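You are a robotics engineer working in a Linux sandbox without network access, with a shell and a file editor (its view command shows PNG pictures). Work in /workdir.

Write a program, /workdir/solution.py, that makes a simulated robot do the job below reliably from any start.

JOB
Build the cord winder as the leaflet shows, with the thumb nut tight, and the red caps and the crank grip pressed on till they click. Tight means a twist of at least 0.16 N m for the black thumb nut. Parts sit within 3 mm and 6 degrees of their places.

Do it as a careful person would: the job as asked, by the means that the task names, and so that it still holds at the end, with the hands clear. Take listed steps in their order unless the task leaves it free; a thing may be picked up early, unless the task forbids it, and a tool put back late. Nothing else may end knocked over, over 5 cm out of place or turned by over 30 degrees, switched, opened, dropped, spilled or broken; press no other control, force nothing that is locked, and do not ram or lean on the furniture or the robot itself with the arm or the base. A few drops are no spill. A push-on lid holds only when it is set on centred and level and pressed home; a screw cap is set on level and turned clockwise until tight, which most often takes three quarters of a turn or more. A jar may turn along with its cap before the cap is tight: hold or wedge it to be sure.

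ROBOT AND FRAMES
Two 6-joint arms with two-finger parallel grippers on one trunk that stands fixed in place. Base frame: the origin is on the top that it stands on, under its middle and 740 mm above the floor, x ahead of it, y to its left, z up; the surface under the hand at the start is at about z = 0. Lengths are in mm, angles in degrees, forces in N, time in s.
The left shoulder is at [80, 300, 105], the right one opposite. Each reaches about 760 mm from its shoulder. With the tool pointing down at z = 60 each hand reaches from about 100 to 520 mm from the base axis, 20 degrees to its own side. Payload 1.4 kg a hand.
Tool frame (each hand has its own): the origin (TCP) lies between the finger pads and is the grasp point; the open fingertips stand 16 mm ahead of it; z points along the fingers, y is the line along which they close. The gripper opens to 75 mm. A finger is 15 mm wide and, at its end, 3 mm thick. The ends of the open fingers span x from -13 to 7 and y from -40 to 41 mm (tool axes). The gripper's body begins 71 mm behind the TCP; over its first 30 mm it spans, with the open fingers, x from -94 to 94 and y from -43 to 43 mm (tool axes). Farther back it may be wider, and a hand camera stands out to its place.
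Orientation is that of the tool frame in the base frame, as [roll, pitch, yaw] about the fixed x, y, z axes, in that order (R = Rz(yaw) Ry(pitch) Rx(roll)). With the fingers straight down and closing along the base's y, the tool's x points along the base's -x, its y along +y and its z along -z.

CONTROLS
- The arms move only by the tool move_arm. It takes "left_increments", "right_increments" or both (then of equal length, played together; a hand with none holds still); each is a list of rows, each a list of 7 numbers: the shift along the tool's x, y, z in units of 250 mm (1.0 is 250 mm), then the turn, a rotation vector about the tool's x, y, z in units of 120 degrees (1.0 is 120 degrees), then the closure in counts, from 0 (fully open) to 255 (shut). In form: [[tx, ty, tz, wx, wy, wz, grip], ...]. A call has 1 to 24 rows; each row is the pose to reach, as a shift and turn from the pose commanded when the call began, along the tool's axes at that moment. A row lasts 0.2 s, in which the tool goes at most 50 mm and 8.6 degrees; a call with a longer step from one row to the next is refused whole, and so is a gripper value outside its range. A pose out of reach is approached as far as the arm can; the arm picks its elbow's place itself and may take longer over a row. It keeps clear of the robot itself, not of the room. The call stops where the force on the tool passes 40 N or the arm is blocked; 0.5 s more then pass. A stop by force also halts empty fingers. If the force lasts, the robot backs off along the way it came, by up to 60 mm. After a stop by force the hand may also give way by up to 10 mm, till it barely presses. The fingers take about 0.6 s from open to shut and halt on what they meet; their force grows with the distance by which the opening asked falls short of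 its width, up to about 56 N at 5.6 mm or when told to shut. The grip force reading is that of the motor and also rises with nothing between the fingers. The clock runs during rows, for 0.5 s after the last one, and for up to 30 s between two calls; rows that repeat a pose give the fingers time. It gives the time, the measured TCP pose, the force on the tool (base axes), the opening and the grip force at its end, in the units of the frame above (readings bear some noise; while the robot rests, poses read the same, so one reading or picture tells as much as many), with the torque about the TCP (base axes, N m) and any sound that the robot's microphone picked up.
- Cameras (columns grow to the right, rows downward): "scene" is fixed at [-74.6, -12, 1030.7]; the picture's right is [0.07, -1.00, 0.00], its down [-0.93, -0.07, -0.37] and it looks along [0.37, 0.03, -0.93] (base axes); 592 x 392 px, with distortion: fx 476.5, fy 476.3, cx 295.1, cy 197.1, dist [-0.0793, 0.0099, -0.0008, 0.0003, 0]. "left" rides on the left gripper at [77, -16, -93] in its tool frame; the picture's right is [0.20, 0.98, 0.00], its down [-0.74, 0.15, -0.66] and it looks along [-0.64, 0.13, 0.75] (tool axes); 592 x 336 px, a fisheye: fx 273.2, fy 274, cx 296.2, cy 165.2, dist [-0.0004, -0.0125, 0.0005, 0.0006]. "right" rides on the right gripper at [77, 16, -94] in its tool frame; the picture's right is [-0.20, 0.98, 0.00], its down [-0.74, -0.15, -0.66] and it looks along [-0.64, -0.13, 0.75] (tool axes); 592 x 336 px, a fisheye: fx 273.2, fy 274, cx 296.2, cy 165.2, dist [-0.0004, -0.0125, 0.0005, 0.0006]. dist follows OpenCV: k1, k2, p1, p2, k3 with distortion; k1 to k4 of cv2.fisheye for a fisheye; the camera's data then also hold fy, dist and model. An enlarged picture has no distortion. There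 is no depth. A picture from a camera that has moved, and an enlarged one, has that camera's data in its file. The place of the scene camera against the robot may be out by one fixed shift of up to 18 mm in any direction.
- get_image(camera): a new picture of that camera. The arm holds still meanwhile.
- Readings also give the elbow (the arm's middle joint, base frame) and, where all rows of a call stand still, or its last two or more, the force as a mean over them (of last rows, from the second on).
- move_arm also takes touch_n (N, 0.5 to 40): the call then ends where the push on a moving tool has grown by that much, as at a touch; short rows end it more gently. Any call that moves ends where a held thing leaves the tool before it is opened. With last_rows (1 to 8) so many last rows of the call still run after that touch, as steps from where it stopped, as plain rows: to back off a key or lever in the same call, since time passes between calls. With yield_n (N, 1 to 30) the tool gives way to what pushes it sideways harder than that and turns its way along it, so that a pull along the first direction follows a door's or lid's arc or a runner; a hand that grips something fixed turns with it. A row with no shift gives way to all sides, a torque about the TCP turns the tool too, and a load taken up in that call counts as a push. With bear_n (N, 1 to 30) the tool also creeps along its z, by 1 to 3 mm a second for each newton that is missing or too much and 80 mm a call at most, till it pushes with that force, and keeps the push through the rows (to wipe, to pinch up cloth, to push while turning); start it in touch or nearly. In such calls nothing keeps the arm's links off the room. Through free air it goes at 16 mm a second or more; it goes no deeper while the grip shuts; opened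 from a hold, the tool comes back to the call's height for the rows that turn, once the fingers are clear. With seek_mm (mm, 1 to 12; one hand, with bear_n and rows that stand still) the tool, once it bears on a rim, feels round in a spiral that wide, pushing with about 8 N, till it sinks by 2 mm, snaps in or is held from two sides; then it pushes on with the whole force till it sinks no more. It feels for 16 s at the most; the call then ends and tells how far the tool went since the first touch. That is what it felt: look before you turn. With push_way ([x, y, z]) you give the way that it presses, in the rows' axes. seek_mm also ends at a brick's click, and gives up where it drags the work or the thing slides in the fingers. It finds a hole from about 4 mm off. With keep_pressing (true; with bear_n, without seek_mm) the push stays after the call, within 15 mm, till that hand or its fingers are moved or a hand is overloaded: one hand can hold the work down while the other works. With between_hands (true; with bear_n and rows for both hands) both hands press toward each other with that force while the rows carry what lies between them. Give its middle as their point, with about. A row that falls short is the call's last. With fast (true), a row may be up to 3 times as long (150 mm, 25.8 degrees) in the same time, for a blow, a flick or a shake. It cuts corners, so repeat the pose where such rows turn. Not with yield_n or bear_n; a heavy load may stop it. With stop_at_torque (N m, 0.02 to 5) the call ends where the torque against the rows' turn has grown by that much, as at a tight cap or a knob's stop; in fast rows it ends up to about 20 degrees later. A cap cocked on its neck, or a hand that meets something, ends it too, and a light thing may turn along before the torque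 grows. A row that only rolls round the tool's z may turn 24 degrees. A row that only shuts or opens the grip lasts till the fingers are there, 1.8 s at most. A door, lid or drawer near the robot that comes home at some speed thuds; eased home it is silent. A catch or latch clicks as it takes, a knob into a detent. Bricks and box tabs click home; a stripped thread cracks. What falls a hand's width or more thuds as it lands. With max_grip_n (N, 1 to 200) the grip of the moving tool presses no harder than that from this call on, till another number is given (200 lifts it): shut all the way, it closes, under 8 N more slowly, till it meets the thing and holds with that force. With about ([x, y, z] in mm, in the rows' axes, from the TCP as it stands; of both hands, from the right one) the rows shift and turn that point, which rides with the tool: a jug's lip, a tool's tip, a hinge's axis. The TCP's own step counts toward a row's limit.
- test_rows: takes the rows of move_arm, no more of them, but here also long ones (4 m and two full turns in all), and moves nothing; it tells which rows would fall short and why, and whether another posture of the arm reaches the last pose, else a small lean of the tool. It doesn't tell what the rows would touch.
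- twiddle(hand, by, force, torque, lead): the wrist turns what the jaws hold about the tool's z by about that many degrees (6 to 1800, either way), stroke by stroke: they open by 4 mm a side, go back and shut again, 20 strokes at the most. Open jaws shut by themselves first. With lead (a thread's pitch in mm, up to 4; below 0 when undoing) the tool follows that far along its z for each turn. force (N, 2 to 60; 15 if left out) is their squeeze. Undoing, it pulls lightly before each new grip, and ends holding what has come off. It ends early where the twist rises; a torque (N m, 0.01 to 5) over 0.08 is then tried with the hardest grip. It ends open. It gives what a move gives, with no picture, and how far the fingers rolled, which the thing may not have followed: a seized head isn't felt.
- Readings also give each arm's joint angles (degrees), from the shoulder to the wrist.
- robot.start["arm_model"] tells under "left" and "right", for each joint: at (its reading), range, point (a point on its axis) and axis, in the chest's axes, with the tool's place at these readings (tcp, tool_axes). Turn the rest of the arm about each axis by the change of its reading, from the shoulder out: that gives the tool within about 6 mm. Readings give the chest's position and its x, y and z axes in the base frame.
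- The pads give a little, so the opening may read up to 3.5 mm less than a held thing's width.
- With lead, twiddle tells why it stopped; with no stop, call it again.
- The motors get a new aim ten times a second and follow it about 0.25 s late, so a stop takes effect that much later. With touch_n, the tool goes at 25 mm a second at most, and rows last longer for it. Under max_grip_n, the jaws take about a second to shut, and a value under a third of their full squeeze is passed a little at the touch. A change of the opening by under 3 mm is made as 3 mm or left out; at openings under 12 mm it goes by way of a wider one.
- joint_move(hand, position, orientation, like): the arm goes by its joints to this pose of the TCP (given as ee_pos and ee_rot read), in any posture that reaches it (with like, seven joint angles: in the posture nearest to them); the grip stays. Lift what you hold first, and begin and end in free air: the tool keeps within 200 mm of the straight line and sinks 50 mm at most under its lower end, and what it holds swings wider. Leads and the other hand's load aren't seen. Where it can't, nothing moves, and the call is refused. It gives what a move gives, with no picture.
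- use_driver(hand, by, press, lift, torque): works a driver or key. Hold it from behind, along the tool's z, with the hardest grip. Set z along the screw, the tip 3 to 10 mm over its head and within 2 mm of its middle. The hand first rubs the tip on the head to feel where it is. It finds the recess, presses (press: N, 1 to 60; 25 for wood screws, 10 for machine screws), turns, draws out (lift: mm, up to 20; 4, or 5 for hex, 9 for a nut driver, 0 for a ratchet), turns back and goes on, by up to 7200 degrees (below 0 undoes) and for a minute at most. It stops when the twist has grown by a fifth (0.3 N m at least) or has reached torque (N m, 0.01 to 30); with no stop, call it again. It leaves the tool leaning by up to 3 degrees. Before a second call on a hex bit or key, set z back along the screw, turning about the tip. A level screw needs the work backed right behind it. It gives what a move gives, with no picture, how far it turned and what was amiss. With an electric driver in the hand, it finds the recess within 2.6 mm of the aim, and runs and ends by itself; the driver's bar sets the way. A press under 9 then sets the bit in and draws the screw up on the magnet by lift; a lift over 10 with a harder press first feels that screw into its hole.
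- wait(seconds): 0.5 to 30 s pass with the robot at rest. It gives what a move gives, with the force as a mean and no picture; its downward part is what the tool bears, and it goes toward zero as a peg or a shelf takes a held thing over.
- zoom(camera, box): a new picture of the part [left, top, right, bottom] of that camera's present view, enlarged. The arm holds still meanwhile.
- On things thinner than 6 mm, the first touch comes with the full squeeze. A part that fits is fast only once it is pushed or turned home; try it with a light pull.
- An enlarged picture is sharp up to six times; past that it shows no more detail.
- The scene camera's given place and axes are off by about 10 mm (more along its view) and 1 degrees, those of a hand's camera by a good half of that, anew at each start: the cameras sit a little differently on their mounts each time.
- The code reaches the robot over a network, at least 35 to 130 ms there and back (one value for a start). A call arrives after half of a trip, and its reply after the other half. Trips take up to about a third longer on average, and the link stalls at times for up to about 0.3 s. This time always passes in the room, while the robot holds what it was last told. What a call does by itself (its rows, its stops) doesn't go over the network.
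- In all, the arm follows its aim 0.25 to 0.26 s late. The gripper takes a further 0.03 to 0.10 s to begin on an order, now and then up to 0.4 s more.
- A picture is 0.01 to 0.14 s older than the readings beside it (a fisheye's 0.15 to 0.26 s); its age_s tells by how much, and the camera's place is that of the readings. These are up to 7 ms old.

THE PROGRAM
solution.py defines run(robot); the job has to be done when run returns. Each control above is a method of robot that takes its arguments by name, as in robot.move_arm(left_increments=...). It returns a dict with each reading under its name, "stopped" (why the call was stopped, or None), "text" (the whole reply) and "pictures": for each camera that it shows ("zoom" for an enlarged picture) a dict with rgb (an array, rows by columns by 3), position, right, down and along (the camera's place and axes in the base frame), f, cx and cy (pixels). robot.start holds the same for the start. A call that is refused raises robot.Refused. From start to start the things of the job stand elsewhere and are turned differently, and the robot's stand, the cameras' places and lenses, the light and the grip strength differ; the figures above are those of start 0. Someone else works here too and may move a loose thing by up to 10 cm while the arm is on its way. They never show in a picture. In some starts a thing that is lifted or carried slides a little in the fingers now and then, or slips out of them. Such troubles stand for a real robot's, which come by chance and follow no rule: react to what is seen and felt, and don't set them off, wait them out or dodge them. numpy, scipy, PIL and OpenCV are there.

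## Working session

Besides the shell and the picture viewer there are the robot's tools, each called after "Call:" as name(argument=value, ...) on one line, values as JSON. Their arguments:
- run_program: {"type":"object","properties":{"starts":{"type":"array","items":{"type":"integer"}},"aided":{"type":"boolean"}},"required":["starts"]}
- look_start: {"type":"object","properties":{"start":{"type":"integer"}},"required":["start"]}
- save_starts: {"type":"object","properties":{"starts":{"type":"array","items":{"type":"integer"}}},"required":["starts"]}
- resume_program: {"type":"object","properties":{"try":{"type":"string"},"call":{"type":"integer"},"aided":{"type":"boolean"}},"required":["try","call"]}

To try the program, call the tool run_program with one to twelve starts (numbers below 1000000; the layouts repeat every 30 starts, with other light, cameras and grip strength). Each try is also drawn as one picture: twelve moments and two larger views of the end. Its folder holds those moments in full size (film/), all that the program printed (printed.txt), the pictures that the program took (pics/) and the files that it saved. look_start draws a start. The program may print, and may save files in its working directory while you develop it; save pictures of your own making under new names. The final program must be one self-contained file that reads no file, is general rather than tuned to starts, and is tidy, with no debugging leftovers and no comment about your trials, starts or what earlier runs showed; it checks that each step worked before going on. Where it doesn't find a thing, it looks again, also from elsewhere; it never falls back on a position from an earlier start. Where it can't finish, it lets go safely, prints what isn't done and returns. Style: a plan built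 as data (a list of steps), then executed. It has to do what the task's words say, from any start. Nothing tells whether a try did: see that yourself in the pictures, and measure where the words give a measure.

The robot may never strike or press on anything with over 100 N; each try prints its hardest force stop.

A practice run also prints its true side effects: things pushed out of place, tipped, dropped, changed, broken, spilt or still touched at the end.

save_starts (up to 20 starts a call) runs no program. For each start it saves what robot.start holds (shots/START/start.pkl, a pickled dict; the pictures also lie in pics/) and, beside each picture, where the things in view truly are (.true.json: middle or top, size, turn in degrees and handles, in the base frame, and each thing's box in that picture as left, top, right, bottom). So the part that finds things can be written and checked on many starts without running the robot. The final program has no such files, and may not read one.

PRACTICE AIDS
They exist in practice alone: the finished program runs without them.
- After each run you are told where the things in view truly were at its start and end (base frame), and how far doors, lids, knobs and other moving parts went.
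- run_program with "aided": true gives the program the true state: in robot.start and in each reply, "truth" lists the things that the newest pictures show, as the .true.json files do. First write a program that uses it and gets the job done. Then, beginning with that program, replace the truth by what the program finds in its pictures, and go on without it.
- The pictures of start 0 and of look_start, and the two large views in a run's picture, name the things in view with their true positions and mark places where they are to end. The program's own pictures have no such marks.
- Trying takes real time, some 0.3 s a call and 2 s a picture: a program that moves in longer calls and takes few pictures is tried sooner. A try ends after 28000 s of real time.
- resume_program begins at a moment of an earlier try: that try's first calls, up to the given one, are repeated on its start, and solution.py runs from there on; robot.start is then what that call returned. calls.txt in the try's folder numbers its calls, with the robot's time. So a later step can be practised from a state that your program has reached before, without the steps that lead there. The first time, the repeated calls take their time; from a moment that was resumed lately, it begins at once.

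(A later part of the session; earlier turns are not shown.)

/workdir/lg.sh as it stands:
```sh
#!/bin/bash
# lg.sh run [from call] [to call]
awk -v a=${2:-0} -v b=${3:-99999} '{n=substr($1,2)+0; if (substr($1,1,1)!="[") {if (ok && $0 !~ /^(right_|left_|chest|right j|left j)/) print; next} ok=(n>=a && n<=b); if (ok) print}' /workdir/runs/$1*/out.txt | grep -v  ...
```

Call:
run_program(starts=[0,1,2,3,5,6,7,8,9])

```text
start 0: the program ran to its end; ended at 910 s after 601 calls; force stops 0; side effects: none; picture: runs/025_start0/film.png
truly, at the start (base frame, mm): orange disc middle [220.0, 218.0, 16.0], turned -95.0 degrees; yellow disc middle [274.0, -310.0, 14.0], turned -92.0 degrees; white ring middle [504.0, 40.0, 5.0], turned -77.0 degrees; white ring middle [461.0, -28.0, 5.0], turned -55.0 degrees; blue peg middle [336.0, 276.0, 31.0], turned -78.0 degrees; blue peg middle [398.0, 213.0, 31.0], turned -121.0 degrees; blue peg middle [463.0, 133.0, 31.0], turned -80.0 degrees; blue peg middle [529.0, 298.0, 31.0], turned -121.0 degrees; blue peg middle [468.0, 241.0, 31.0], turned -53.0 degrees; blue peg middle [410.0, 148.0, 31.0], turned -58.0 degrees; grey roller middle [446.0, -265.0, 15.0], turned -83.0 degrees; grey roller middle [469.0, -324.0, 15.0], turned -93.0 degrees; black thumb nut middle [450.0, -116.0, 9.0], turned -111.0 degrees; green crank grip middle [506.0, -93.0, 20.0], turned -108.0 degrees; red cap middle [415.0, -338.0, 8.0], turned -60.0 degrees; red cap middle [530.0, -189.0, 8.0], turned -108.0 degrees
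truly, at the end (base frame, mm): orange disc middle [333.0, -5.0, 46.0], turned -90.0 degrees; yellow disc middle [333.0, -5.0, 102.0], turned -30.0 degrees; white ring middle [333.0, -5.0, 121.0], turned -96.0 degrees; white ring middle [333.0, -5.0, 25.0], turned -21.0 degrees; blue peg middle [378.0, -30.0, 69.0], turned -78.0 degrees; blue peg middle [334.0, -57.0, 69.0], turned -169.0 degrees; blue peg middle [334.0, 47.0, 69.0], turned -82.0 degrees; blue peg middle [288.0, 21.0, 69.0], turned -155.0 degrees; blue peg middle [289.0, -31.0, 69.0], turned -91.0 degrees; blue peg middle [379.0, 21.0, 69.0], turned -96.0 degrees; grey roller middle [354.0, -145.0, 61.0], turned -60.0 degrees; grey roller middle [312.0, -145.0, 61.0], turned -77.0 degrees; black thumb nut middle [333.0, -5.0, 136.0], turned -133.0 degrees; green crank grip middle [303.0, -56.0, 116.0], turned -89.0 degrees; red cap middle [354.0, -145.0, 85.0], turned -25.0 degrees; red cap middle [312.0, -145.0, 85.0], turned -88.0 degrees
The cord winder is built.

start 1: the program ran to its end; ended at 926 s after 606 calls; force stops 0; side effects: none; picture: runs/025_start1/film.png
truly, at the start (base frame, mm): orange disc middle [265.0, 194.0, 16.0], turned -121.0 degrees; yellow disc middle [295.0, -356.0, 14.0], turned -118.0 degrees; white ring middle [453.0, 38.0, 5.0], turned -93.0 degrees; white ring middle [487.0, -32.0, 5.0], turned -94.0 degrees; blue peg middle [434.0, 299.0, 31.0], turned -120.0 degrees; blue peg middle [445.0, 181.0, 31.0], turned -87.0 degrees; blue peg middle [451.0, 97.0, 31.0], turned -126.0 degrees; blue peg middle [408.0, 223.0, 31.0], turned -111.0 degrees; blue peg middle [402.0, 137.0, 31.0], turned -61.0 degrees; blue peg middle [498.0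, 124.0, 31.0], turned -111.0 degrees; grey roller middle [466.0, -229.0, 15.0], turned -112.0 degrees; grey roller middle [466.0, -291.0, 15.0], turned -100.0 degrees; black thumb nut middle [452.0, -87.0, 9.0], turned -75.0 degrees; green crank grip middle [426.0, -172.0, 20.0], turned -86.0 degrees; red cap middle [466.0, -176.0, 8.0], turned -117.0 degrees; red cap middle [525.0, -324.0, 8.0], turned -124.0 degrees
truly, at the end (base frame, mm): orange disc middle [333.0, -5.0, 46.0], turned -146.0 degrees; yellow disc middle [333.0, -5.0, 102.0], turned -86.0 degrees; white ring middle [333.0, -5.0, 25.0], turned -90.0 degrees; white ring middle [333.0, -5.0, 121.0], turned -90.0 degrees; blue peg middle [337.0, -57.0, 69.0], turned 177.0 degrees; blue peg middle [291.0, -34.0, 69.0], turned -124.0 degrees; blue peg middle [330.0, 47.0, 69.0], turned -120.0 degrees; blue peg middle [380.0, -28.0, 69.0], turned -100.0 degrees; blue peg middle [377.0, 24.0, 69.0], turned -100.0 degrees; blue peg middle [287.0, 18.0, 69.0], turned -117.0 degrees; grey roller middle [312.0, -145.0, 61.0], turned -110.0 degrees; grey roller middle [354.0, -145.0, 61.0], turned -75.0 degrees; black thumb nut middle [333.0, -5.0, 136.0], turned -85.0 degrees; green crank grip middle [274.0, -9.0, 116.0], turned -52.0 degrees; red cap middle [354.0, -145.0, 85.0], turned -97.0 degrees; red cap middle [312.0, -145.0, 85.0], turned -90.0 degrees
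red cap 1: a red cap isn't where it was
The cord winder is built.

start 2: the program ran to its end; ended at 930 s after 604 calls; force stops 0; side effects: none; picture: runs/025_start2/film.png
truly, at the start (base frame, mm): orange disc middle [251.0, 225.0, 16.0], turned -124.0 degrees; yellow disc middle [229.0, -284.0, 14.0], turned -117.0 degrees; white ring middle [498.0, 31.0, 5.0], turned -93.0 degrees; white ring middle [443.0, 12.0, 5.0], turned -56.0 degrees; blue peg middle [388.0, 246.0, 31.0], turned -112.0 degrees; blue peg middle [402.0, 109.0, 31.0], turned -86.0 degrees; blue peg middle [518.0, 84.0, 31.0], turned -78.0 degrees; blue peg middle [455.0, 307.0, 31.0], turned -102.0 degrees; blue peg middle [466.0, 238.0, 31.0], turned -52.0 degrees; blue peg middle [404.0, 160.0, 31.0], turned -93.0 degrees; grey roller middle [382.0, -270.0, 15.0], turned -54.0 degrees; grey roller middle [400.0, -378.0, 15.0], turned -78.0 degrees; black thumb nut middle [438.0, -112.0, 9.0], turned -90.0 degrees; green crank grip middle [522.0, -39.0, 20.0], turned -66.0 degrees; red cap middle [579.0, -236.0, 8.0], turned -103.0 degrees; red cap middle [457.0, -293.0, 8.0], turned -78.0 degrees
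truly, at the end (base frame, mm): orange disc middle [333.0, -5.0, 46.0], turned -148.0 degrees; yellow disc middle [333.0, -5.0, 102.0], turned -28.0 degrees; white ring middle [333.0, -5.0, 121.0], turned -99.0 degrees; white ring middle [334.0, -5.0, 25.0], turned -68.0 degrees; blue peg middle [379.0, -29.0, 69.0], turned -108.0 degrees; blue peg middle [377.0, 23.0, 69.0], turned -117.0 degrees; blue peg middle [288.0, 20.0, 69.0], turned -83.0 degrees; blue peg middle [289.0, -32.0, 69.0], turned -156.0 degrees; blue peg middle [331.0, 48.0, 69.0], turned -66.0 degrees; blue peg middle [335.0, -56.0, 69.0], turned -131.0 degrees; grey roller middle [354.0, -145.0, 61.0], turned -31.0 degrees; grey roller middle [312.0, -145.0, 61.0], turned -52.0 degrees; black thumb nut middle [333.0, -5.0, 136.0], turned -92.0 degrees; green crank grip middle [305.0, -57.0, 116.0], turned -50.0 degrees; red cap middle [312.0, -145.0, 85.0], turned -106.0 degrees; red cap middle [354.0, -145.0, 85.0], turned -50.0 degrees
green crank grip: the green crank grip can't be made out in the right hand
The cord winder is built.

start 3: the program ran to its end; ended at 969 s after 626 calls; force stops 0; side effects: none; picture: runs/025_start3/film.png
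truly, at the start (base frame, mm): orange disc middle [305.0, 232.0, 16.0], turned -71.0 degrees; yellow disc middle [264.0, -313.0, 14.0], turned -104.0 degrees; white ring middle [505.0, 41.0, 5.0], turned -77.0 degrees; white ring middle [459.0, -36.0, 5.0], turned -69.0 degrees; blue peg middle [445.0, 257.0, 31.0], turned -69.0 degrees; blue peg middle [464.0, 182.0, 31.0], turned -79.0 degrees; blue peg middle [353.0, 108.0, 31.0], turned -89.0 degrees; blue peg middle [435.0, 315.0, 31.0], turned -118.0 degrees; blue peg middle [449.0, 140.0, 31.0], turned -120.0 degrees; blue peg middle [490.0, 143.0, 31.0], turned -79.0 degrees; grey roller middle [404.0, -234.0, 15.0], turned -107.0 degrees; grey roller middle [574.0, -259.0, 15.0], turned -58.0 degrees; black thumb nut middle [489.0, -100.0, 9.0], turned -56.0 degrees; green crank grip middle [506.0, -31.0, 20.0], turned -94.0 degrees; red cap middle [451.0, -171.0, 8.0], turned -114.0 degrees; red cap middle [519.0, -336.0, 8.0], turned -86.0 degrees
truly, at the end (base frame, mm): orange disc middle [333.0, -5.0, 46.0], turned -91.0 degrees; yellow disc middle [333.0, -5.0, 102.0], turned -31.0 degrees; white ring middle [333.0, -5.0, 121.0], turned -95.0 degrees; white ring middle [333.0, -5.0, 25.0], turned -63.0 degrees; blue peg middle [379.0, 21.0, 69.0], turned -137.0 degrees; blue peg middle [334.0, 48.0, 69.0], turned -76.0 degrees; blue peg middle [378.0, -31.0, 69.0], turned -68.0 degrees; blue peg middle [333.0, -57.0, 69.0], turned 179.0 degrees; blue peg middle [288.0, -30.0, 69.0], turned -163.0 degrees; blue peg middle [289.0, 22.0, 69.0], turned -90.0 degrees; grey roller middle [354.0, -145.0, 61.0], turned -89.0 degrees; grey roller middle [312.0, -145.0, 61.0], turned -51.0 degrees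; black thumb nut middle [333.0, -5.0, 136.0], turned -43.0 degrees; green crank grip middle [303.0, -56.0, 116.0], turned -89.0 degrees; red cap middle [354.0, -145.0, 85.0], turned -105.0 degrees; red cap middle [312.0, -145.0, 85.0], turned -48.0 degrees
The cord winder is built.

start 5: the program ran to its end; ended at 886 s after 661 calls; force stops 0; side effects: none; picture: runs/025_start5/film.png
truly, at the start (base frame, mm): orange disc middle [197.0, 149.0, 16.0], turned -118.0 degrees; yellow disc middle [225.0, -338.0, 14.0], turned -115.0 degrees; white ring middle [441.0, 75.0, 5.0], turned -109.0 degrees; white ring middle [461.0, 21.0, 5.0], turned -77.0 degrees; blue peg middle [548.0, 200.0, 31.0], turned -104.0 degrees; blue peg middle [398.0, 163.0, 31.0], turned -69.0 degrees; blue peg middle [514.0, 26.0, 31.0], turned -83.0 degrees; blue peg middle [432.0, 270.0, 31.0], turned -63.0 degrees; blue peg middle [461.0, 163.0, 31.0], turned -78.0 degrees; blue peg middle [400.0, 212.0, 31.0], turned -118.0 degrees; grey roller middle [461.0, -226.0, 15.0], turned -90.0 degrees; grey roller middle [375.0, -350.0, 15.0], turned -103.0 degrees; black thumb nut middle [474.0, -84.0, 9.0], turned -111.0 degrees; green crank grip middle [395.0, -260.0, 20.0], turned -103.0 degrees; red cap middle [540.0, -247.0, 8.0], turned -120.0 degrees; red cap middle [425.0, -392.0, 8.0], turned -53.0 degrees
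truly, at the end (base frame, mm): orange disc middle [333.0, -5.0, 47.0], turned -151.0 degrees; yellow disc middle [333.0, -5.0, 111.0], turned -15.0 degrees; white ring middle [333.0, -5.0, 25.0], turned -127.0 degrees; white ring middle [461.0, 21.0, 5.0], turned -77.0 degrees; blue peg middle [318.0, 44.0, 72.0], turned -91.0 degrees; blue peg middle [333.0, -58.0, 68.0], turned -110.0 degrees; blue peg middle [283.0, 6.0, 71.0], turned -79.0 degrees; blue peg middle [369.0, 32.0, 70.0], turned -126.0 degrees; blue peg middle [298.0, -43.0, 69.0], turned -100.0 degrees; blue peg middle [378.0, -32.0, 68.0], turned -110.0 degrees; grey roller middle [312.0, -145.0, 61.0], turned -80.0 degrees; grey roller middle [354.0, -145.0, 61.0], turned -67.0 degrees; black thumb nut middle [474.0, -84.0, 9.0], turned -111.0 degrees; green crank grip middle [395.0, -260.0, 20.0], turned -103.0 degrees; red cap middle [312.0, -145.0, 85.0], turned -97.0 degrees; red cap middle [354.0, -145.0, 85.0], turned -15.0 degrees
blue peg 3: the blue peg doesn't go onto its post
yellow disc: the yellow disc hangs 5 mm above its seat
yellow disc: the yellow disc hangs 8 mm above its seat
yellow disc: the yellow disc hangs 12 mm above its seat
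yellow disc: the yellow disc hangs 9 mm above its seat
yellow disc: the yellow disc hangs 13 mm above its seat
yellow disc: the yellow disc hangs 11 mm above its seat
yellow disc: the yellow disc hangs 8 mm above its seat
Not done: yellow disc, upper white ring, thumb nut on the shaft, thumb nut tight, green crank grip

start 6: the program ran to its end; ended at 249 s after 199 calls; force stops 0; side effects: none; picture: runs/025_start6/film.png
truly, at the start (base frame, mm): orange disc middle [276.0, 236.0, 16.0], turned -72.0 degrees; yellow disc middle [312.0, -354.0, 14.0], turned -82.0 degrees; white ring middle [475.0, 44.0, 5.0], turned -81.0 degrees; white ring middle [492.0, -15.0, 5.0], turned -76.0 degrees; blue peg middle [436.0, 245.0, 31.0], turned -95.0 degrees; blue peg middle [412.0, 202.0, 31.0], turned -74.0 degrees; blue peg middle [374.0, 106.0, 31.0], turned -116.0 degrees; blue peg middle [402.0, 330.0, 31.0], turned -100.0 degrees; blue peg middle [469.0, 127.0, 31.0], turned -84.0 degrees; blue peg middle [514.0, 92.0, 31.0], turned -69.0 degrees; grey roller middle [443.0, -234.0, 15.0], turned -109.0 degrees; grey roller middle [573.0, -203.0, 15.0], turned -66.0 degrees; black thumb nut middle [466.0, -84.0, 9.0], turned -121.0 degrees; green crank grip middle [454.0, -176.0, 20.0], turned -117.0 degrees; red cap middle [443.0, -325.0, 8.0], turned -76.0 degrees; red cap middle [511.0, -226.0, 8.0], turned -68.0 degrees
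truly, at the end (base frame, mm): orange disc middle [276.0, 236.0, 16.0], turned -72.0 degrees; yellow disc middle [312.0, -354.0, 14.0], turned -82.0 degrees; white ring middle [333.0, -5.0, 25.0], turned -109.0 degrees; white ring middle [492.0, -15.0, 5.0], turned -76.0 degrees; blue peg middle [436.0, 245.0, 31.0], turned -95.0 degrees; blue peg middle [412.0, 202.0, 31.0], turned -74.0 degrees; blue peg middle [374.0, 106.0, 31.0], turned -116.0 degrees; blue peg middle [402.0, 330.0, 31.0], turned -100.0 degrees; blue peg middle [469.0, 127.0, 31.0], turned -84.0 degrees; blue peg middle [514.0, 92.0, 31.0], turned -69.0 degrees; grey roller middle [354.0, -145.0, 61.0], turned -90.0 degrees; grey roller middle [312.0, -145.0, 61.0], turned -93.0 degrees; black thumb nut middle [466.0, -84.0, 9.0], turned -121.0 degrees; green crank grip middle [454.0, -176.0, 20.0], turned -117.0 degrees; red cap middle [354.0, -145.0, 85.0], turned -43.0 degrees; red cap middle [312.0, -145.0, 85.0], turned -44.0 degrees
lower white ring: the white ring hangs 6 mm above its seat
lower white ring: no hand can take a white ring to its place
lower white ring: no hand can take a white ring to its place
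lower white ring: no hand can take a white ring to its place
lower white ring: no hand can take a white ring to its place
lower white ring: no hand can take a white ring to its place
lower white ring: no hand can take a white ring to its place
Not done: lower white ring, orange disc, blue peg 1, blue peg 2, blue peg 3, blue peg 4, blue peg 5, blue peg 6, yellow disc, upper white ring, thumb nut on the shaft, thumb nut tight, green crank grip

start 7: the program ran to its end; ended at 556 s after 408 calls; force stops 0; side effects: none; picture: runs/025_start7/film.png
truly, at the start (base frame, mm): orange disc middle [230.0, 218.0, 16.0], turned -119.0 degrees; yellow disc middle [254.0, -323.0, 14.0], turned -57.0 degrees; white ring middle [463.0, 82.0, 5.0], turned -100.0 degrees; white ring middle [438.0, 28.0, 5.0], turned -69.0 degrees; blue peg middle [382.0, 240.0, 31.0], turned -80.0 degrees; blue peg middle [377.0, 185.0, 31.0], turned -121.0 degrees; blue peg middle [366.0, 125.0, 31.0], turned -86.0 degrees; blue peg middle [550.0, 237.0, 31.0], turned -79.0 degrees; blue peg middle [508.0, 226.0, 31.0], turned -86.0 degrees; blue peg middle [450.0, 133.0, 31.0], turned -91.0 degrees; grey roller middle [406.0, -243.0, 15.0], turned -126.0 degrees; grey roller middle [438.0, -314.0, 15.0], turned -113.0 degrees; black thumb nut middle [480.0, -76.0, 9.0], turned -100.0 degrees; green crank grip middle [464.0, -126.0, 20.0], turned -90.0 degrees; red cap middle [480.0, -244.0, 8.0], turned -58.0 degrees; red cap middle [385.0, -305.0, 8.0], turned -105.0 degrees
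truly, at the end (base frame, mm): orange disc middle [333.0, -6.0, 46.0], turned -152.0 degrees; yellow disc middle [333.0, -5.0, 102.0], turned 28.0 degrees; white ring middle [333.0, -5.0, 25.0], turned -88.0 degrees; white ring middle [438.0, 28.0, 5.0], turned -69.0 degrees; blue peg middle [377.0, -33.0, 69.0], turned -77.0 degrees; blue peg middle [332.0, -57.0, 69.0], turned -166.0 degrees; blue peg middle [379.0, 19.0, 69.0], turned -129.0 degrees; blue peg middle [289.0, 22.0, 69.0], turned -104.0 degrees; blue peg middle [335.0, 46.0, 69.0], turned -101.0 degrees; blue peg middle [288.0, -30.0, 69.0], turned -124.0 degrees; grey roller middle [354.0, -145.0, 61.0], turned -107.0 degrees; grey roller middle [312.0, -145.0, 61.0], turned -102.0 degrees; black thumb nut middle [480.0, -76.0, 9.0], turned -100.0 degrees; green crank grip middle [464.0, -126.0, 20.0], turned -90.0 degrees; red cap middle [312.0, -145.0, 85.0], turned -35.0 degrees; red cap middle [354.0, -145.0, 85.0], turned -77.0 degrees
grey roller 2: a grey roller isn't where it was
upper white ring: no hand can take a white ring to its place
upper white ring: no hand can take a white ring to its place
upper white ring: no hand can take a white ring to its place
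upper white ring: no hand can take a white ring to its place
upper white ring: no hand can take a white ring to its place
upper white ring: no hand can take a white ring to its place
upper white ring: no hand can take a white ring to its place
Not done: upper white ring, thumb nut on the shaft, thumb nut tight, green crank grip

start 8: the program ran to its end; ended at 909 s after 585 calls; force stops 0; side effects: none; picture: runs/025_start8/film.png
truly, at the start (base frame, mm): orange disc middle [223.0, 208.0, 16.0], turned -108.0 degrees; yellow disc middle [239.0, -339.0, 14.0], turned -114.0 degrees; white ring middle [487.0, 38.0, 5.0], turned -104.0 degrees; white ring middle [432.0, 6.0, 5.0], turned -89.0 degrees; blue peg middle [362.0, 251.0, 31.0], turned -119.0 degrees; blue peg middle [431.0, 195.0, 31.0], turned -100.0 degrees; blue peg middle [450.0, 97.0, 31.0], turned -59.0 degrees; blue peg middle [434.0, 154.0, 31.0], turned -111.0 degrees; blue peg middle [490.0, 206.0, 31.0], turned -116.0 degrees; blue peg middle [517.0, 85.0, 31.0], turned -98.0 degrees; grey roller middle [464.0, -233.0, 15.0], turned -115.0 degrees; grey roller middle [388.0, -335.0, 15.0], turned -88.0 degrees; black thumb nut middle [459.0, -85.0, 9.0], turned -113.0 degrees; green crank grip middle [496.0, -177.0, 20.0], turned -64.0 degrees; red cap middle [471.0, -305.0, 8.0], turned -83.0 degrees; red cap middle [520.0, -324.0, 8.0], turned -99.0 degrees
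truly, at the end (base frame, mm): orange disc middle [333.0, -5.0, 46.0], turned -150.0 degrees; yellow disc middle [333.0, -5.0, 102.0], turned -30.0 degrees; white ring middle [333.0, -5.0, 121.0], turned -111.0 degrees; white ring middle [333.0, -5.0, 25.0], turned -97.0 degrees; blue peg middle [378.0, -31.0, 69.0], turned -115.0 degrees; blue peg middle [333.0, -56.0, 69.0], turned -165.0 degrees; blue peg middle [288.0, -30.0, 69.0], turned -86.0 degrees; blue peg middle [379.0, 21.0, 69.0], turned -161.0 degrees; blue peg middle [334.0, 48.0, 69.0], turned -126.0 degrees; blue peg middle [288.0, 22.0, 69.0], turned -103.0 degrees; grey roller middle [312.0, -145.0, 61.0], turned -115.0 degrees; grey roller middle [354.0, -145.0, 61.0], turned -50.0 degrees; black thumb nut middle [333.0, -5.0, 136.0], turned -121.0 degrees; green crank grip middle [303.0, -57.0, 116.0], turned -35.0 degrees; red cap middle [354.0, -145.0, 85.0], turned -53.0 degrees; red cap middle [312.0, -145.0, 85.0], turned -66.0 degrees
The cord winder is built.

start 9: the program ran to its end; ended at 1081 s after 730 calls; force stops 0; side effects: none; picture: runs/025_start9/film.png
truly, at the start (base frame, mm): orange disc middle [261.0, 163.0, 16.0], turned -83.0 degrees; yellow disc middle [237.0, -284.0, 14.0], turned -96.0 degrees; white ring middle [462.0, 89.0, 5.0], turned -81.0 degrees; white ring middle [480.0, -39.0, 5.0], turned -106.0 degrees; blue peg middle [379.0, 230.0, 31.0], turned -68.0 degrees; blue peg middle [515.0, 86.0, 31.0], turned -108.0 degrees; blue peg middle [416.0, 147.0, 31.0], turned -57.0 degrees; blue peg middle [516.0, 297.0, 31.0], turned -86.0 degrees; blue peg middle [434.0, 229.0, 31.0], turned -123.0 degrees; blue peg middle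 [532.0, 149.0, 31.0], turned -71.0 degrees; grey roller middle [441.0, -237.0, 15.0], turned -95.0 degrees; grey roller middle [382.0, -246.0, 15.0], turned -101.0 degrees; black thumb nut middle [466.0, -96.0, 9.0], turned -69.0 degrees; green crank grip middle [530.0, -68.0, 20.0], turned -104.0 degrees; red cap middle [391.0, -320.0, 8.0], turned -84.0 degrees; red cap middle [509.0, -301.0, 8.0], turned -80.0 degrees
truly, at the end (base frame, mm): orange disc middle [333.0, -5.0, 46.0], turned -91.0 degrees; yellow disc middle [333.0, -5.0, 102.0], turned -31.0 degrees; white ring middle [333.0, -5.0, 25.0], turned -103.0 degrees; white ring middle [333.0, -5.0, 121.0], turned -130.0 degrees; blue peg middle [378.0, -31.0, 69.0], turned -58.0 degrees; blue peg middle [289.0, 22.0, 69.0], turned 175.0 degrees; blue peg middle [379.0, 21.0, 69.0], turned -103.0 degrees; blue peg middle [288.0, -30.0, 69.0], turned -137.0 degrees; blue peg middle [332.0, -56.0, 69.0], turned -180.0 degrees; blue peg middle [334.0, 48.0, 69.0], turned -75.0 degrees; grey roller middle [312.0, -145.0, 61.0], turned -93.0 degrees; grey roller middle [354.0, -145.0, 61.0], turned -83.0 degrees; black thumb nut middle [333.0, -5.0, 136.0], turned -78.0 degrees; green crank grip middle [302.0, -56.0, 116.0], turned -86.0 degrees; red cap middle [354.0, -145.0, 85.0], turned -52.0 degrees; red cap middle [312.0, -145.0, 85.0], turned -48.0 degrees
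lower white ring: the white ring doesn't go onto its post
lower white ring: the left hand didn't get hold of the white ring
The cord winder is built.
```

```bash
cd /workdir && echo == 6; ./lg.sh 025_start6 150 199 | head -60; echo == 7; ./lg.sh 025_start7 380 | head -50; echo == 9;  ./lg.sh 025_start9 150 330 | grep -v 'fixture\|held' | head -120
```

```text
== 6
[151 172] held q 0.88 (0, 0.5) change [-0.6  -0.43  1.  ] [0.11 0.9  0.01] at [ 3.71 -0.09 22.36] lean 1.6 w 16.8
[153 175] held q 0.85 (0, 0.5) change [ 0.13 -0.24  0.22] [ 0.07  0.68 -0.02] at [ 3.84 -0.33 22.58] lean 1.0 w 16.8
[153 175] fixture q 0.77 n 466 [ 0.28  1.16 -0.27] [ 0.09 -0.25  0.36] turn 0
[155 177] held q 0.84 (0, 0.5) change [ 0.01  0.18 -0.24] [-0.06 -0.24  0.07] at [ 3.85 -0.15 22.34] lean 0.3 w 16.8
[155 177] fixture q 0.68 n 630 [ 0.4  -1.13  0.43] [ 0.11  0.01 -0.27] turn 0
[155 177] miss [-0.25  0.05] gap 7.0
[156 179] PLUNGE red cap 2 86.2 [ 0.07  0.02 -8.75] F [-2.1, -0.3, 2.7] 
[157 180] lowered to seat-1.0: +1.3 [0.65 0.35] F [1.5, 1.0, 2.6] w 16.8
[158 182] pressed 8 -0.1 [-0.82 -0.16] F [-0.4, -0.2, 8.1] lean 0.2
[159 184] pressed 12 -0.5 [-1.24 -0.1 ] F [-0.4, -0.3, 12.1] lean 0.1
[160 185] pressed 16 -1.5 [-1.48 -0.44] F [0.0, 0.1, 16.1] lean 0.0
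[161 186] HEARD snap
[161 186] pressed 20 -2.5 [-2.63 -0.32] F [-0.7, 0.2, 18.0] lean 0.4
[165 191] fixture q 0.67 n 630 [-0.5  -0.11  0.54] [-0.15  0.05 -0.04] turn 0
[165 191] SEATED red cap 2 q 0.87 +0.3
[165 191] state 4 saved at call 165
[165 191] STEP lower white ring left [140.65 102.78] tilt 20 bearings -23 -49 rating -0.0
[169 199] sight white ring [ 0.22 -0.49  1.36] merit 0.33 q 0.62
[169 199] sight blue peg [-2.67 -1.5   1.2 ] merit 0.80 q 0.87
[169 199] sight black thumb nut [-0.73 -2.95  0.59] merit 0.55 q 0.76
[171 201] sight white ring [1.01 1.57 1.95] merit 0.13 q 0.66
[175 205] closed 28.8 [ 0.2  -1.21  1.99]
[177 207] held q 0.67 (13, 4) change [-0.34 -1.05  0.46] [ 0.04 -1.19  0.04] at [ 3.86  0.06 20.84] lean 0.6 w 28.8
[179 211] held q 0.77 (0, 0.5) change [ 1.1  -0.15 -1.46] [ 0.26  2.79 -0.09] at [ 4.96 -0.09 19.38] lean 2.9 w 28.8
[179 211] fixture q 0.73 n 354 [-1.37 -1.11  0.22] [-0.17 -0.29 -0.19] turn 0
[181 213] held q 0.55 (13, 4) change [-0.31  0.05  0.18] [-0.1  -0.32  0.05] at [ 4.65 -0.04 19.56] lean 0.1 w 28.8
[181 213] fixture q 0.74 n 328 [0.01 0.58 0.3 ] [-0.03 -0.05  0.03] turn 0
[181 213] miss [1.46 0.31] gap 3.9
[182 215] PLUNGE lower white ring 140.8 [ 1.16 -1.38 -6.36] F [-1.3, 1.8, -0.8] 
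[184 216] held q 0.66 (0, 0.5) change [-0.23  0.03  0.42] [-0.07 -1.42  0.02] at [ 4.42 -0.01 19.98] lean 1.1 w 28.8
[184 216] fixture q 0.75 n 262 [ 1.63 -0.44 -0.72] [-0.31  0.3   0.02] turn 0
[184 216] miss [-1.56  0.9 ] gap 3.4
[186 218] held q 0.73 (0, 0.5) change [-0.46  0.09  0.66] [-0.04 -1.01  0.04] at [ 3.96  0.07 20.64] lean 2.4 w 28.8
[186 218] fixture q 0.73 n 261 [ 0.83  0.27 -0.41] [ 0.12 -0.11  0.06] turn 0
[186 218] miss [0.06 1.46] gap 6.0
[188 220] held q 0.76 (0, 0.5) change [-0.07 -0.    0.24] [-0.09 -0.01  0.11] at [ 3.89  0.07 20.88] lean 2.7 w 28.8
[188 220] fixture q 0.73 n 260 [-0.54 -0.54 -0.09] [-0.    0.11 -0.08] turn 0
[188 220] miss [ 0.42 -1.01] gap 6.0
[189 222] PLUNGE lower white ring 126.7 [1.93 0.33 1.48] F [-6.0, 4.9, -0.3] BLOCKED
[190 224] PLUNGE lower white ring 126.7 [ 1.44 -0.05  1.39] F [-3.6, 2.8, 4.3] BLOCKED
[192 225] held q 0.72 (0, 0.5) change [ 0.14 -0.03 -0.25] [ 0.37  0.35 -0.11] at [ 4.02  0.04 20.63] lean 0.3 w 28.8
[192 225] fixture q 0.77 n 276 [ 0.52  0.94 -1.42] [-0.18 -0.27  0.03] turn 0
[192 225] miss [-0.09  0.88] gap 8.1
[193 227] PLUNGE lower white ring 126.7 [-1.54  0.75 -8.28] F [-2.0, 2.4, -0.8] 
[194 230] lowered to seat+51.9: +50.4 [-1.49  0.56] F [2.3, -2.8, 0.5] w 28.8
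[198 235] fixture q 0.74 n 319 [ 1.69 -2.26 -3.07] [0.58 0.15 0.31] turn 0
[198 235] SEATED lower white ring q 0.83 +5.6
[198 235] TROUBLE the white ring hangs 6 mm above its seat 
[198 235] state 4 saved at call 198
[198 235] TROUBLE no hand can take a white ring to its place 
[198 235] state 4 saved at call 198
[198 235] TROUBLE no hand can take a white ring to its place 
[198 235] state 4 saved at call 198
[198 235] TROUBLE no hand can take a white ring to its place 
[198 235] state 4 saved at call 198
[198 235] TROUBLE no hand can take a white ring to its place 
[198 235] state 4 saved at call 198
[198 235] TROUBLE no hand can take a white ring to its place 
[198 235] state 4 saved at call 198
[198 235] TROUBLE no hand can take a white ring to its place 
== 7
[381 483] STEP yellow disc right [ -77.68 -263.48] tilt 20 bearings -26 59 rating -1.5
[385 491] sight yellow disc [ 1.06 -1.12  0.47] merit 0.82 q 0.87
[387 493] sight yellow disc [-0.39 -0.23  0.47] merit 0.80 q 0.86
[389 495] closed 29.3 [-0.91 -0.29 -0.76]
[391 497] held q 0.82 (13, 4) change [-0.01 -0.71 -0.16] [ 0.08 -0.27 -0.02] at [ 4.98  0.03 27.08] lean 0.5 w 29.3
[393 503] held q 0.87 (0, 0.5) change [-0.01 -0.02  0.01] [-0.02 -0.03 -0.  ] at [ 4.97  0.01 27.08] lean 0.9 w 29.3
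[393 503] fixture q 0.71 n 12 [-2.03  0.62  0.56] [-0.    0.1   0.05] turn -10
[395 506] held q 0.84 (0, 0.5) change [-0.01 -0.   -0.02] [-0.02 -0.01 -0.03] at [ 4.96  0.01 27.06] lean 1.2 w 29.3
[395 506] fixture q 0.75 n 15 [-0.28 -0.83  0.57] [0.03 0.01 0.07] turn 0
[395 506] miss [-0.96 -0.07] gap -0.6
[396 508] PLUNGE yellow disc 140.8 [-0.45 -0.23 -5.28] F [-3.0, -0.7, -2.2] BLOCKED
[397 510] PLUNGE yellow disc 140.8 [-1.06 -0.43 -8.94] F [-1.6, -1.0, -1.3] 
[399 511] held q 0.84 (0, 0.5) change [-0.03  0.01  0.02] [ 0.02 -0.02  0.01] at [ 4.93  0.01 27.08] lean 0.9 w 29.3
[399 511] fixture q 0.80 n 20 [-0.86 -0.47  0.68] [0.01 0.02 0.05] turn 0
[399 511] miss [-1.61  0.16] gap 0.1
[401 513] held q 0.81 (0, 0.5) change [ 0.02 -0.01 -0.03] [-0.02  0.01 -0.01] at [ 4.95  0.01 27.05] lean 0.7 w 29.3
[401 513] fixture q 0.75 n 15 [-0.72 -0.61  0.58] [0.02 0.03 0.05] turn 0
[401 513] miss [-1.2  -0.02] gap 5.8
[402 515] PLUNGE yellow disc 126.7 [-0.4  -0.52 -7.15] F [-1.9, -1.3, -2.3] 
[403 518] lowered to seat-1.0: +0.8 [-1.08  0.42] F [3.3, 1.9, 1.7] w 29.3
[407 523] fixture q 0.53 n 54 [-1.88 -0.42  1.45] [0.27 0.38 0.25] turn 0
[407 523] SEATED yellow disc q 0.86 -1.3
[407 523] state 13 saved at call 407
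[407 523] TROUBLE no hand can take a white ring to its place 
[407 523] state 13 saved at call 407
[407 523] TROUBLE no hand can take a white ring to its place 
[407 523] state 13 saved at call 407
[407 523] TROUBLE no hand can take a white ring to its place 
[407 523] state 13 saved at call 407
[407 523] TROUBLE no hand can take a white ring to its place 
[407 523] state 13 saved at call 407
[407 523] TROUBLE no hand can take a white ring to its place 
[407 523] state 13 saved at call 407
[407 523] TROUBLE no hand can take a white ring to its place 
[407 523] state 13 saved at call 407
[407 523] TROUBLE no hand can take a white ring to its place 
[408 556] real time 579.0168979167938
== 9
[150 188] pressed 12 +0.2 [-0.7  -0.45] F [-1.6, -0.3, 13.0] lean 0.1
[151 189] HEARD snap
[151 189] pressed 16 -0.9 [-1.45 -0.6 ] F [-0.3, -0.9, 16.6] lean 0.3
[155 193] SEATED red cap 2 q 0.79 +0.7
[155 193] state 4 saved at call 155
[155 193] STEP lower white ring left [129.88 149.33] tilt 20 bearings -17 -47 rating -0.0
[159 201] sight white ring [-1.11 -2.59  1.51] merit 0.46 q 0.80
[159 201] sight blue peg [-1.8  -2.61  0.41] merit 0.77 q 0.87
[159 201] sight blue peg [-1.25 -2.02  1.05] merit 0.81 q 0.91
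[159 201] sight white ring [-0.46 -2.15  0.6 ] merit 0.29 q 0.61
[161 203] sight white ring [-0.18 -0.55  1.59] merit 0.46 q 0.66
[163 206] closed 28.6 [0.15 0.44 0.49]
[169 214] miss [-1.57 -0.1 ] gap 3.5
[171 216] miss [-1.77 -0.43] gap 4.0
[173 218] miss [ 1.93 -0.85] gap 4.7
[175 220] miss [-0.32 -0.55] gap 4.8
[176 222] PLUNGE lower white ring 140.8 [ 0.32  0.34 -7.8 ] F [-1.1, 2.2, -1.0] 
[178 223] miss [-5.4  1. ] gap 10.3
[180 225] miss [0.04 0.17] gap 4.0
[181 227] PLUNGE lower white ring 126.7 [-0.19 -0.1   3.78] F [-4.2, 2.7, 5.0] BLOCKED
[182 229] PLUNGE lower white ring 126.7 [-0.52 -0.49  3.75] F [-4.1, 4.4, 5.9] BLOCKED
[184 231] miss [-5.29  1.03] gap 10.1
[186 233] miss [-5.64  0.96] gap 11.0
[188 234] miss [-5.9   0.95] gap 11.2
[190 236] miss [-5.42  1.07] gap 11.3
[192 237] miss [-6.15  1.29] gap 11.4
[194 238] miss [-5.64  1.03] gap 11.2
[196 240] miss [-5.49  1.03] gap 11.2
[197 242] PLUNGE lower white ring 126.7 [-4.67  3.65 10.86] F [-5.2, 5.2, 9.4] BLOCKED
[198 244] PLUNGE lower white ring 126.7 [-4.74  3.61 10.67] F [-3.3, 4.0, 11.0] BLOCKED
[200 246] miss [-7.72  0.88] gap 11.9
[202 247] miss [-2.32 -0.07] gap 5.0
[204 249] miss [-1.69  0.06] gap 3.5
[206 251] miss [-1.91  0.07] gap 3.5
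[208 253] miss [-1.77  0.13] gap 3.1
[210 255] miss [-1.8   0.17] gap 3.1
[212 256] miss [-2.22 -0.05] gap 3.3
[213 259] PLUNGE lower white ring 126.7 [-0.45  0.04  3.13] F [-6.1, 5.0, 7.4] BLOCKED
[214 261] PLUNGE lower white ring 126.7 [-0.48 -0.02  2.97] F [-4.3, 4.7, 9.5] BLOCKED
[216 263] miss [1.7  0.08] gap 3.4
[218 265] miss [2.26 0.45] gap 2.9
[220 267] miss [2.13 0.35] gap 2.9
[222 268] miss [2.23 0.38] gap 2.7
[224 270] miss [-3.13  1.17] gap 9.1
[226 272] miss [-3.76  1.25] gap 10.0
[228 274] miss [-3.31  1.2 ] gap 10.6
[229 276] PLUNGE lower white ring 126.7 [-5.24  2.74 10.05] F [-5.2, 4.1, 6.2] BLOCKED
[230 278] PLUNGE lower white ring 126.7 [-4.96  2.89  9.89] F [-4.6, 4.0, 7.9] BLOCKED
[232 280] miss [-8.03  4.79] gap 11.8
[234 282] miss [-4.99  3.03] gap 10.8
[236 283] miss [-6.04  3.11] gap 11.6
[238 284] miss [-0.33  2.2 ] gap 4.6
[240 286] miss [-0.15  2.19] gap 3.5
[242 288] miss [-0.36  2.11] gap 3.5
[244 290] miss [-0.1   2.21] gap 3.3
[245 292] PLUNGE lower white ring 126.7 [-0.33 -0.02  2.93] F [-5.4, 4.1, 9.6] BLOCKED
[246 294] PLUNGE lower white ring 126.7 [-0.36 -0.09  2.77] F [-5.8, 5.0, 11.3] BLOCKED
[248 296] miss [ 0.29 -1.5 ] gap 3.0
[250 298] miss [-0.18 -1.52] gap 3.2
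[252 300] miss [-4.96 -0.67] gap 9.0
[254 302] miss [-6.15 -0.82] gap 10.2
[256 303] miss [-6.32 -0.91] gap 11.0
[258 304] miss [-5.58 -0.95] gap 11.2
[260 306] miss [ 0.17 -1.56] gap 4.1
[261 308] PLUNGE lower white ring 126.7 [-0.39 -0.51  3.68] F [-7.1, 6.1, 9.3] BLOCKED
[262 310] PLUNGE lower white ring 126.7 [-0.37 -0.73  2.86] F [-4.1, 5.0, 12.6] BLOCKED
[264 312] miss [-8.97  1.15] gap 9.4
[266 313] miss [-3.78  0.34] gap 3.4
[268 315] miss [-3.76  0.33] gap 2.9
[270 317] miss [-3.63  0.33] gap 2.7
[272 319] miss [-3.66  0.38] gap 2.6
[274 321] miss [-3.73  0.37] gap 2.5
[276 323] miss [-3.72  0.34] gap 2.4
[277 325] PLUNGE lower white ring 126.7 [-0.01 -0.33  1.91] F [-8.8, 8.4, 9.1] BLOCKED
[278 327] PLUNGE lower white ring 126.7 [-0.48 -0.66  1.57] F [-9.1, 9.3, 10.8] BLOCKED
[280 329] miss [4.06 0.29] gap 2.2
[282 330] miss [4.25 0.32] gap 2.1
[284 332] miss [4.28 0.37] gap 2.2
[286 333] miss [4.24 0.36] gap 2.0
[288 334] miss [4.14 0.44] gap 2.0
[290 336] miss [4.18 0.42] gap 1.9
[292 337] miss [3.98 0.37] gap 2.1
[293 339] PLUNGE lower white ring 126.7 [-0.34 -0.17  1.6 ] F [-2.5, 3.3, 6.9] BLOCKED
[294 341] PLUNGE lower white ring 126.7 [-0.37 -0.24  1.43] F [-6.5, 6.4, 5.0] BLOCKED
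[294 341] TROUBLE the white ring doesn't go onto its post 
[294 341] state 4 saved at call 294
[300 354] put down white ring [ 72.22 382.85  10.05] lean 8.5
[302 357] STEP lower white ring left [ 72.22 382.85] tilt 27 bearings 23 -27 rating 0.0
[305 359] sight white ring [0.83 0.35 1.59] merit 0.45 q 0.86
[305 359] sight blue peg [ 1.72 -1.36  1.07] merit 0.74 q 0.84
[305 359] sight blue peg [ 3.24 -1.46  0.82] merit 0.76 q 0.92
[307 362] sight white ring [-0.22  1.7   1.26] merit 0.32 q 0.63
[311 366] closed 24.7 [12.99  0.17  2.92]
[312 368] TROUBLE the left hand didn't get hold of the white ring 
[312 368] state 4 saved at call 312
[315 371] STEP lower white ring left [ 72.41 378.42] tilt 20 bearings -18 -57 rating -0.0
[318 374] sight white ring [0.52 1.11 1.24] merit 0.45 q 0.82
[318 374] sight blue peg [ 1.18 -0.52  0.57] merit 0.79 q 0.88
[318 374] sight blue peg [ 0.87 -2.03  0.69] merit 0.77 q 0.88
[320 376] sight white ring [ 0.21 -1.52  1.27] merit 0.42 q 0.67
[324 381] closed 27.8 [6.17 1.58 1.46]
[330 390] miss [ 5.79 -0.99] gap 4.6
```

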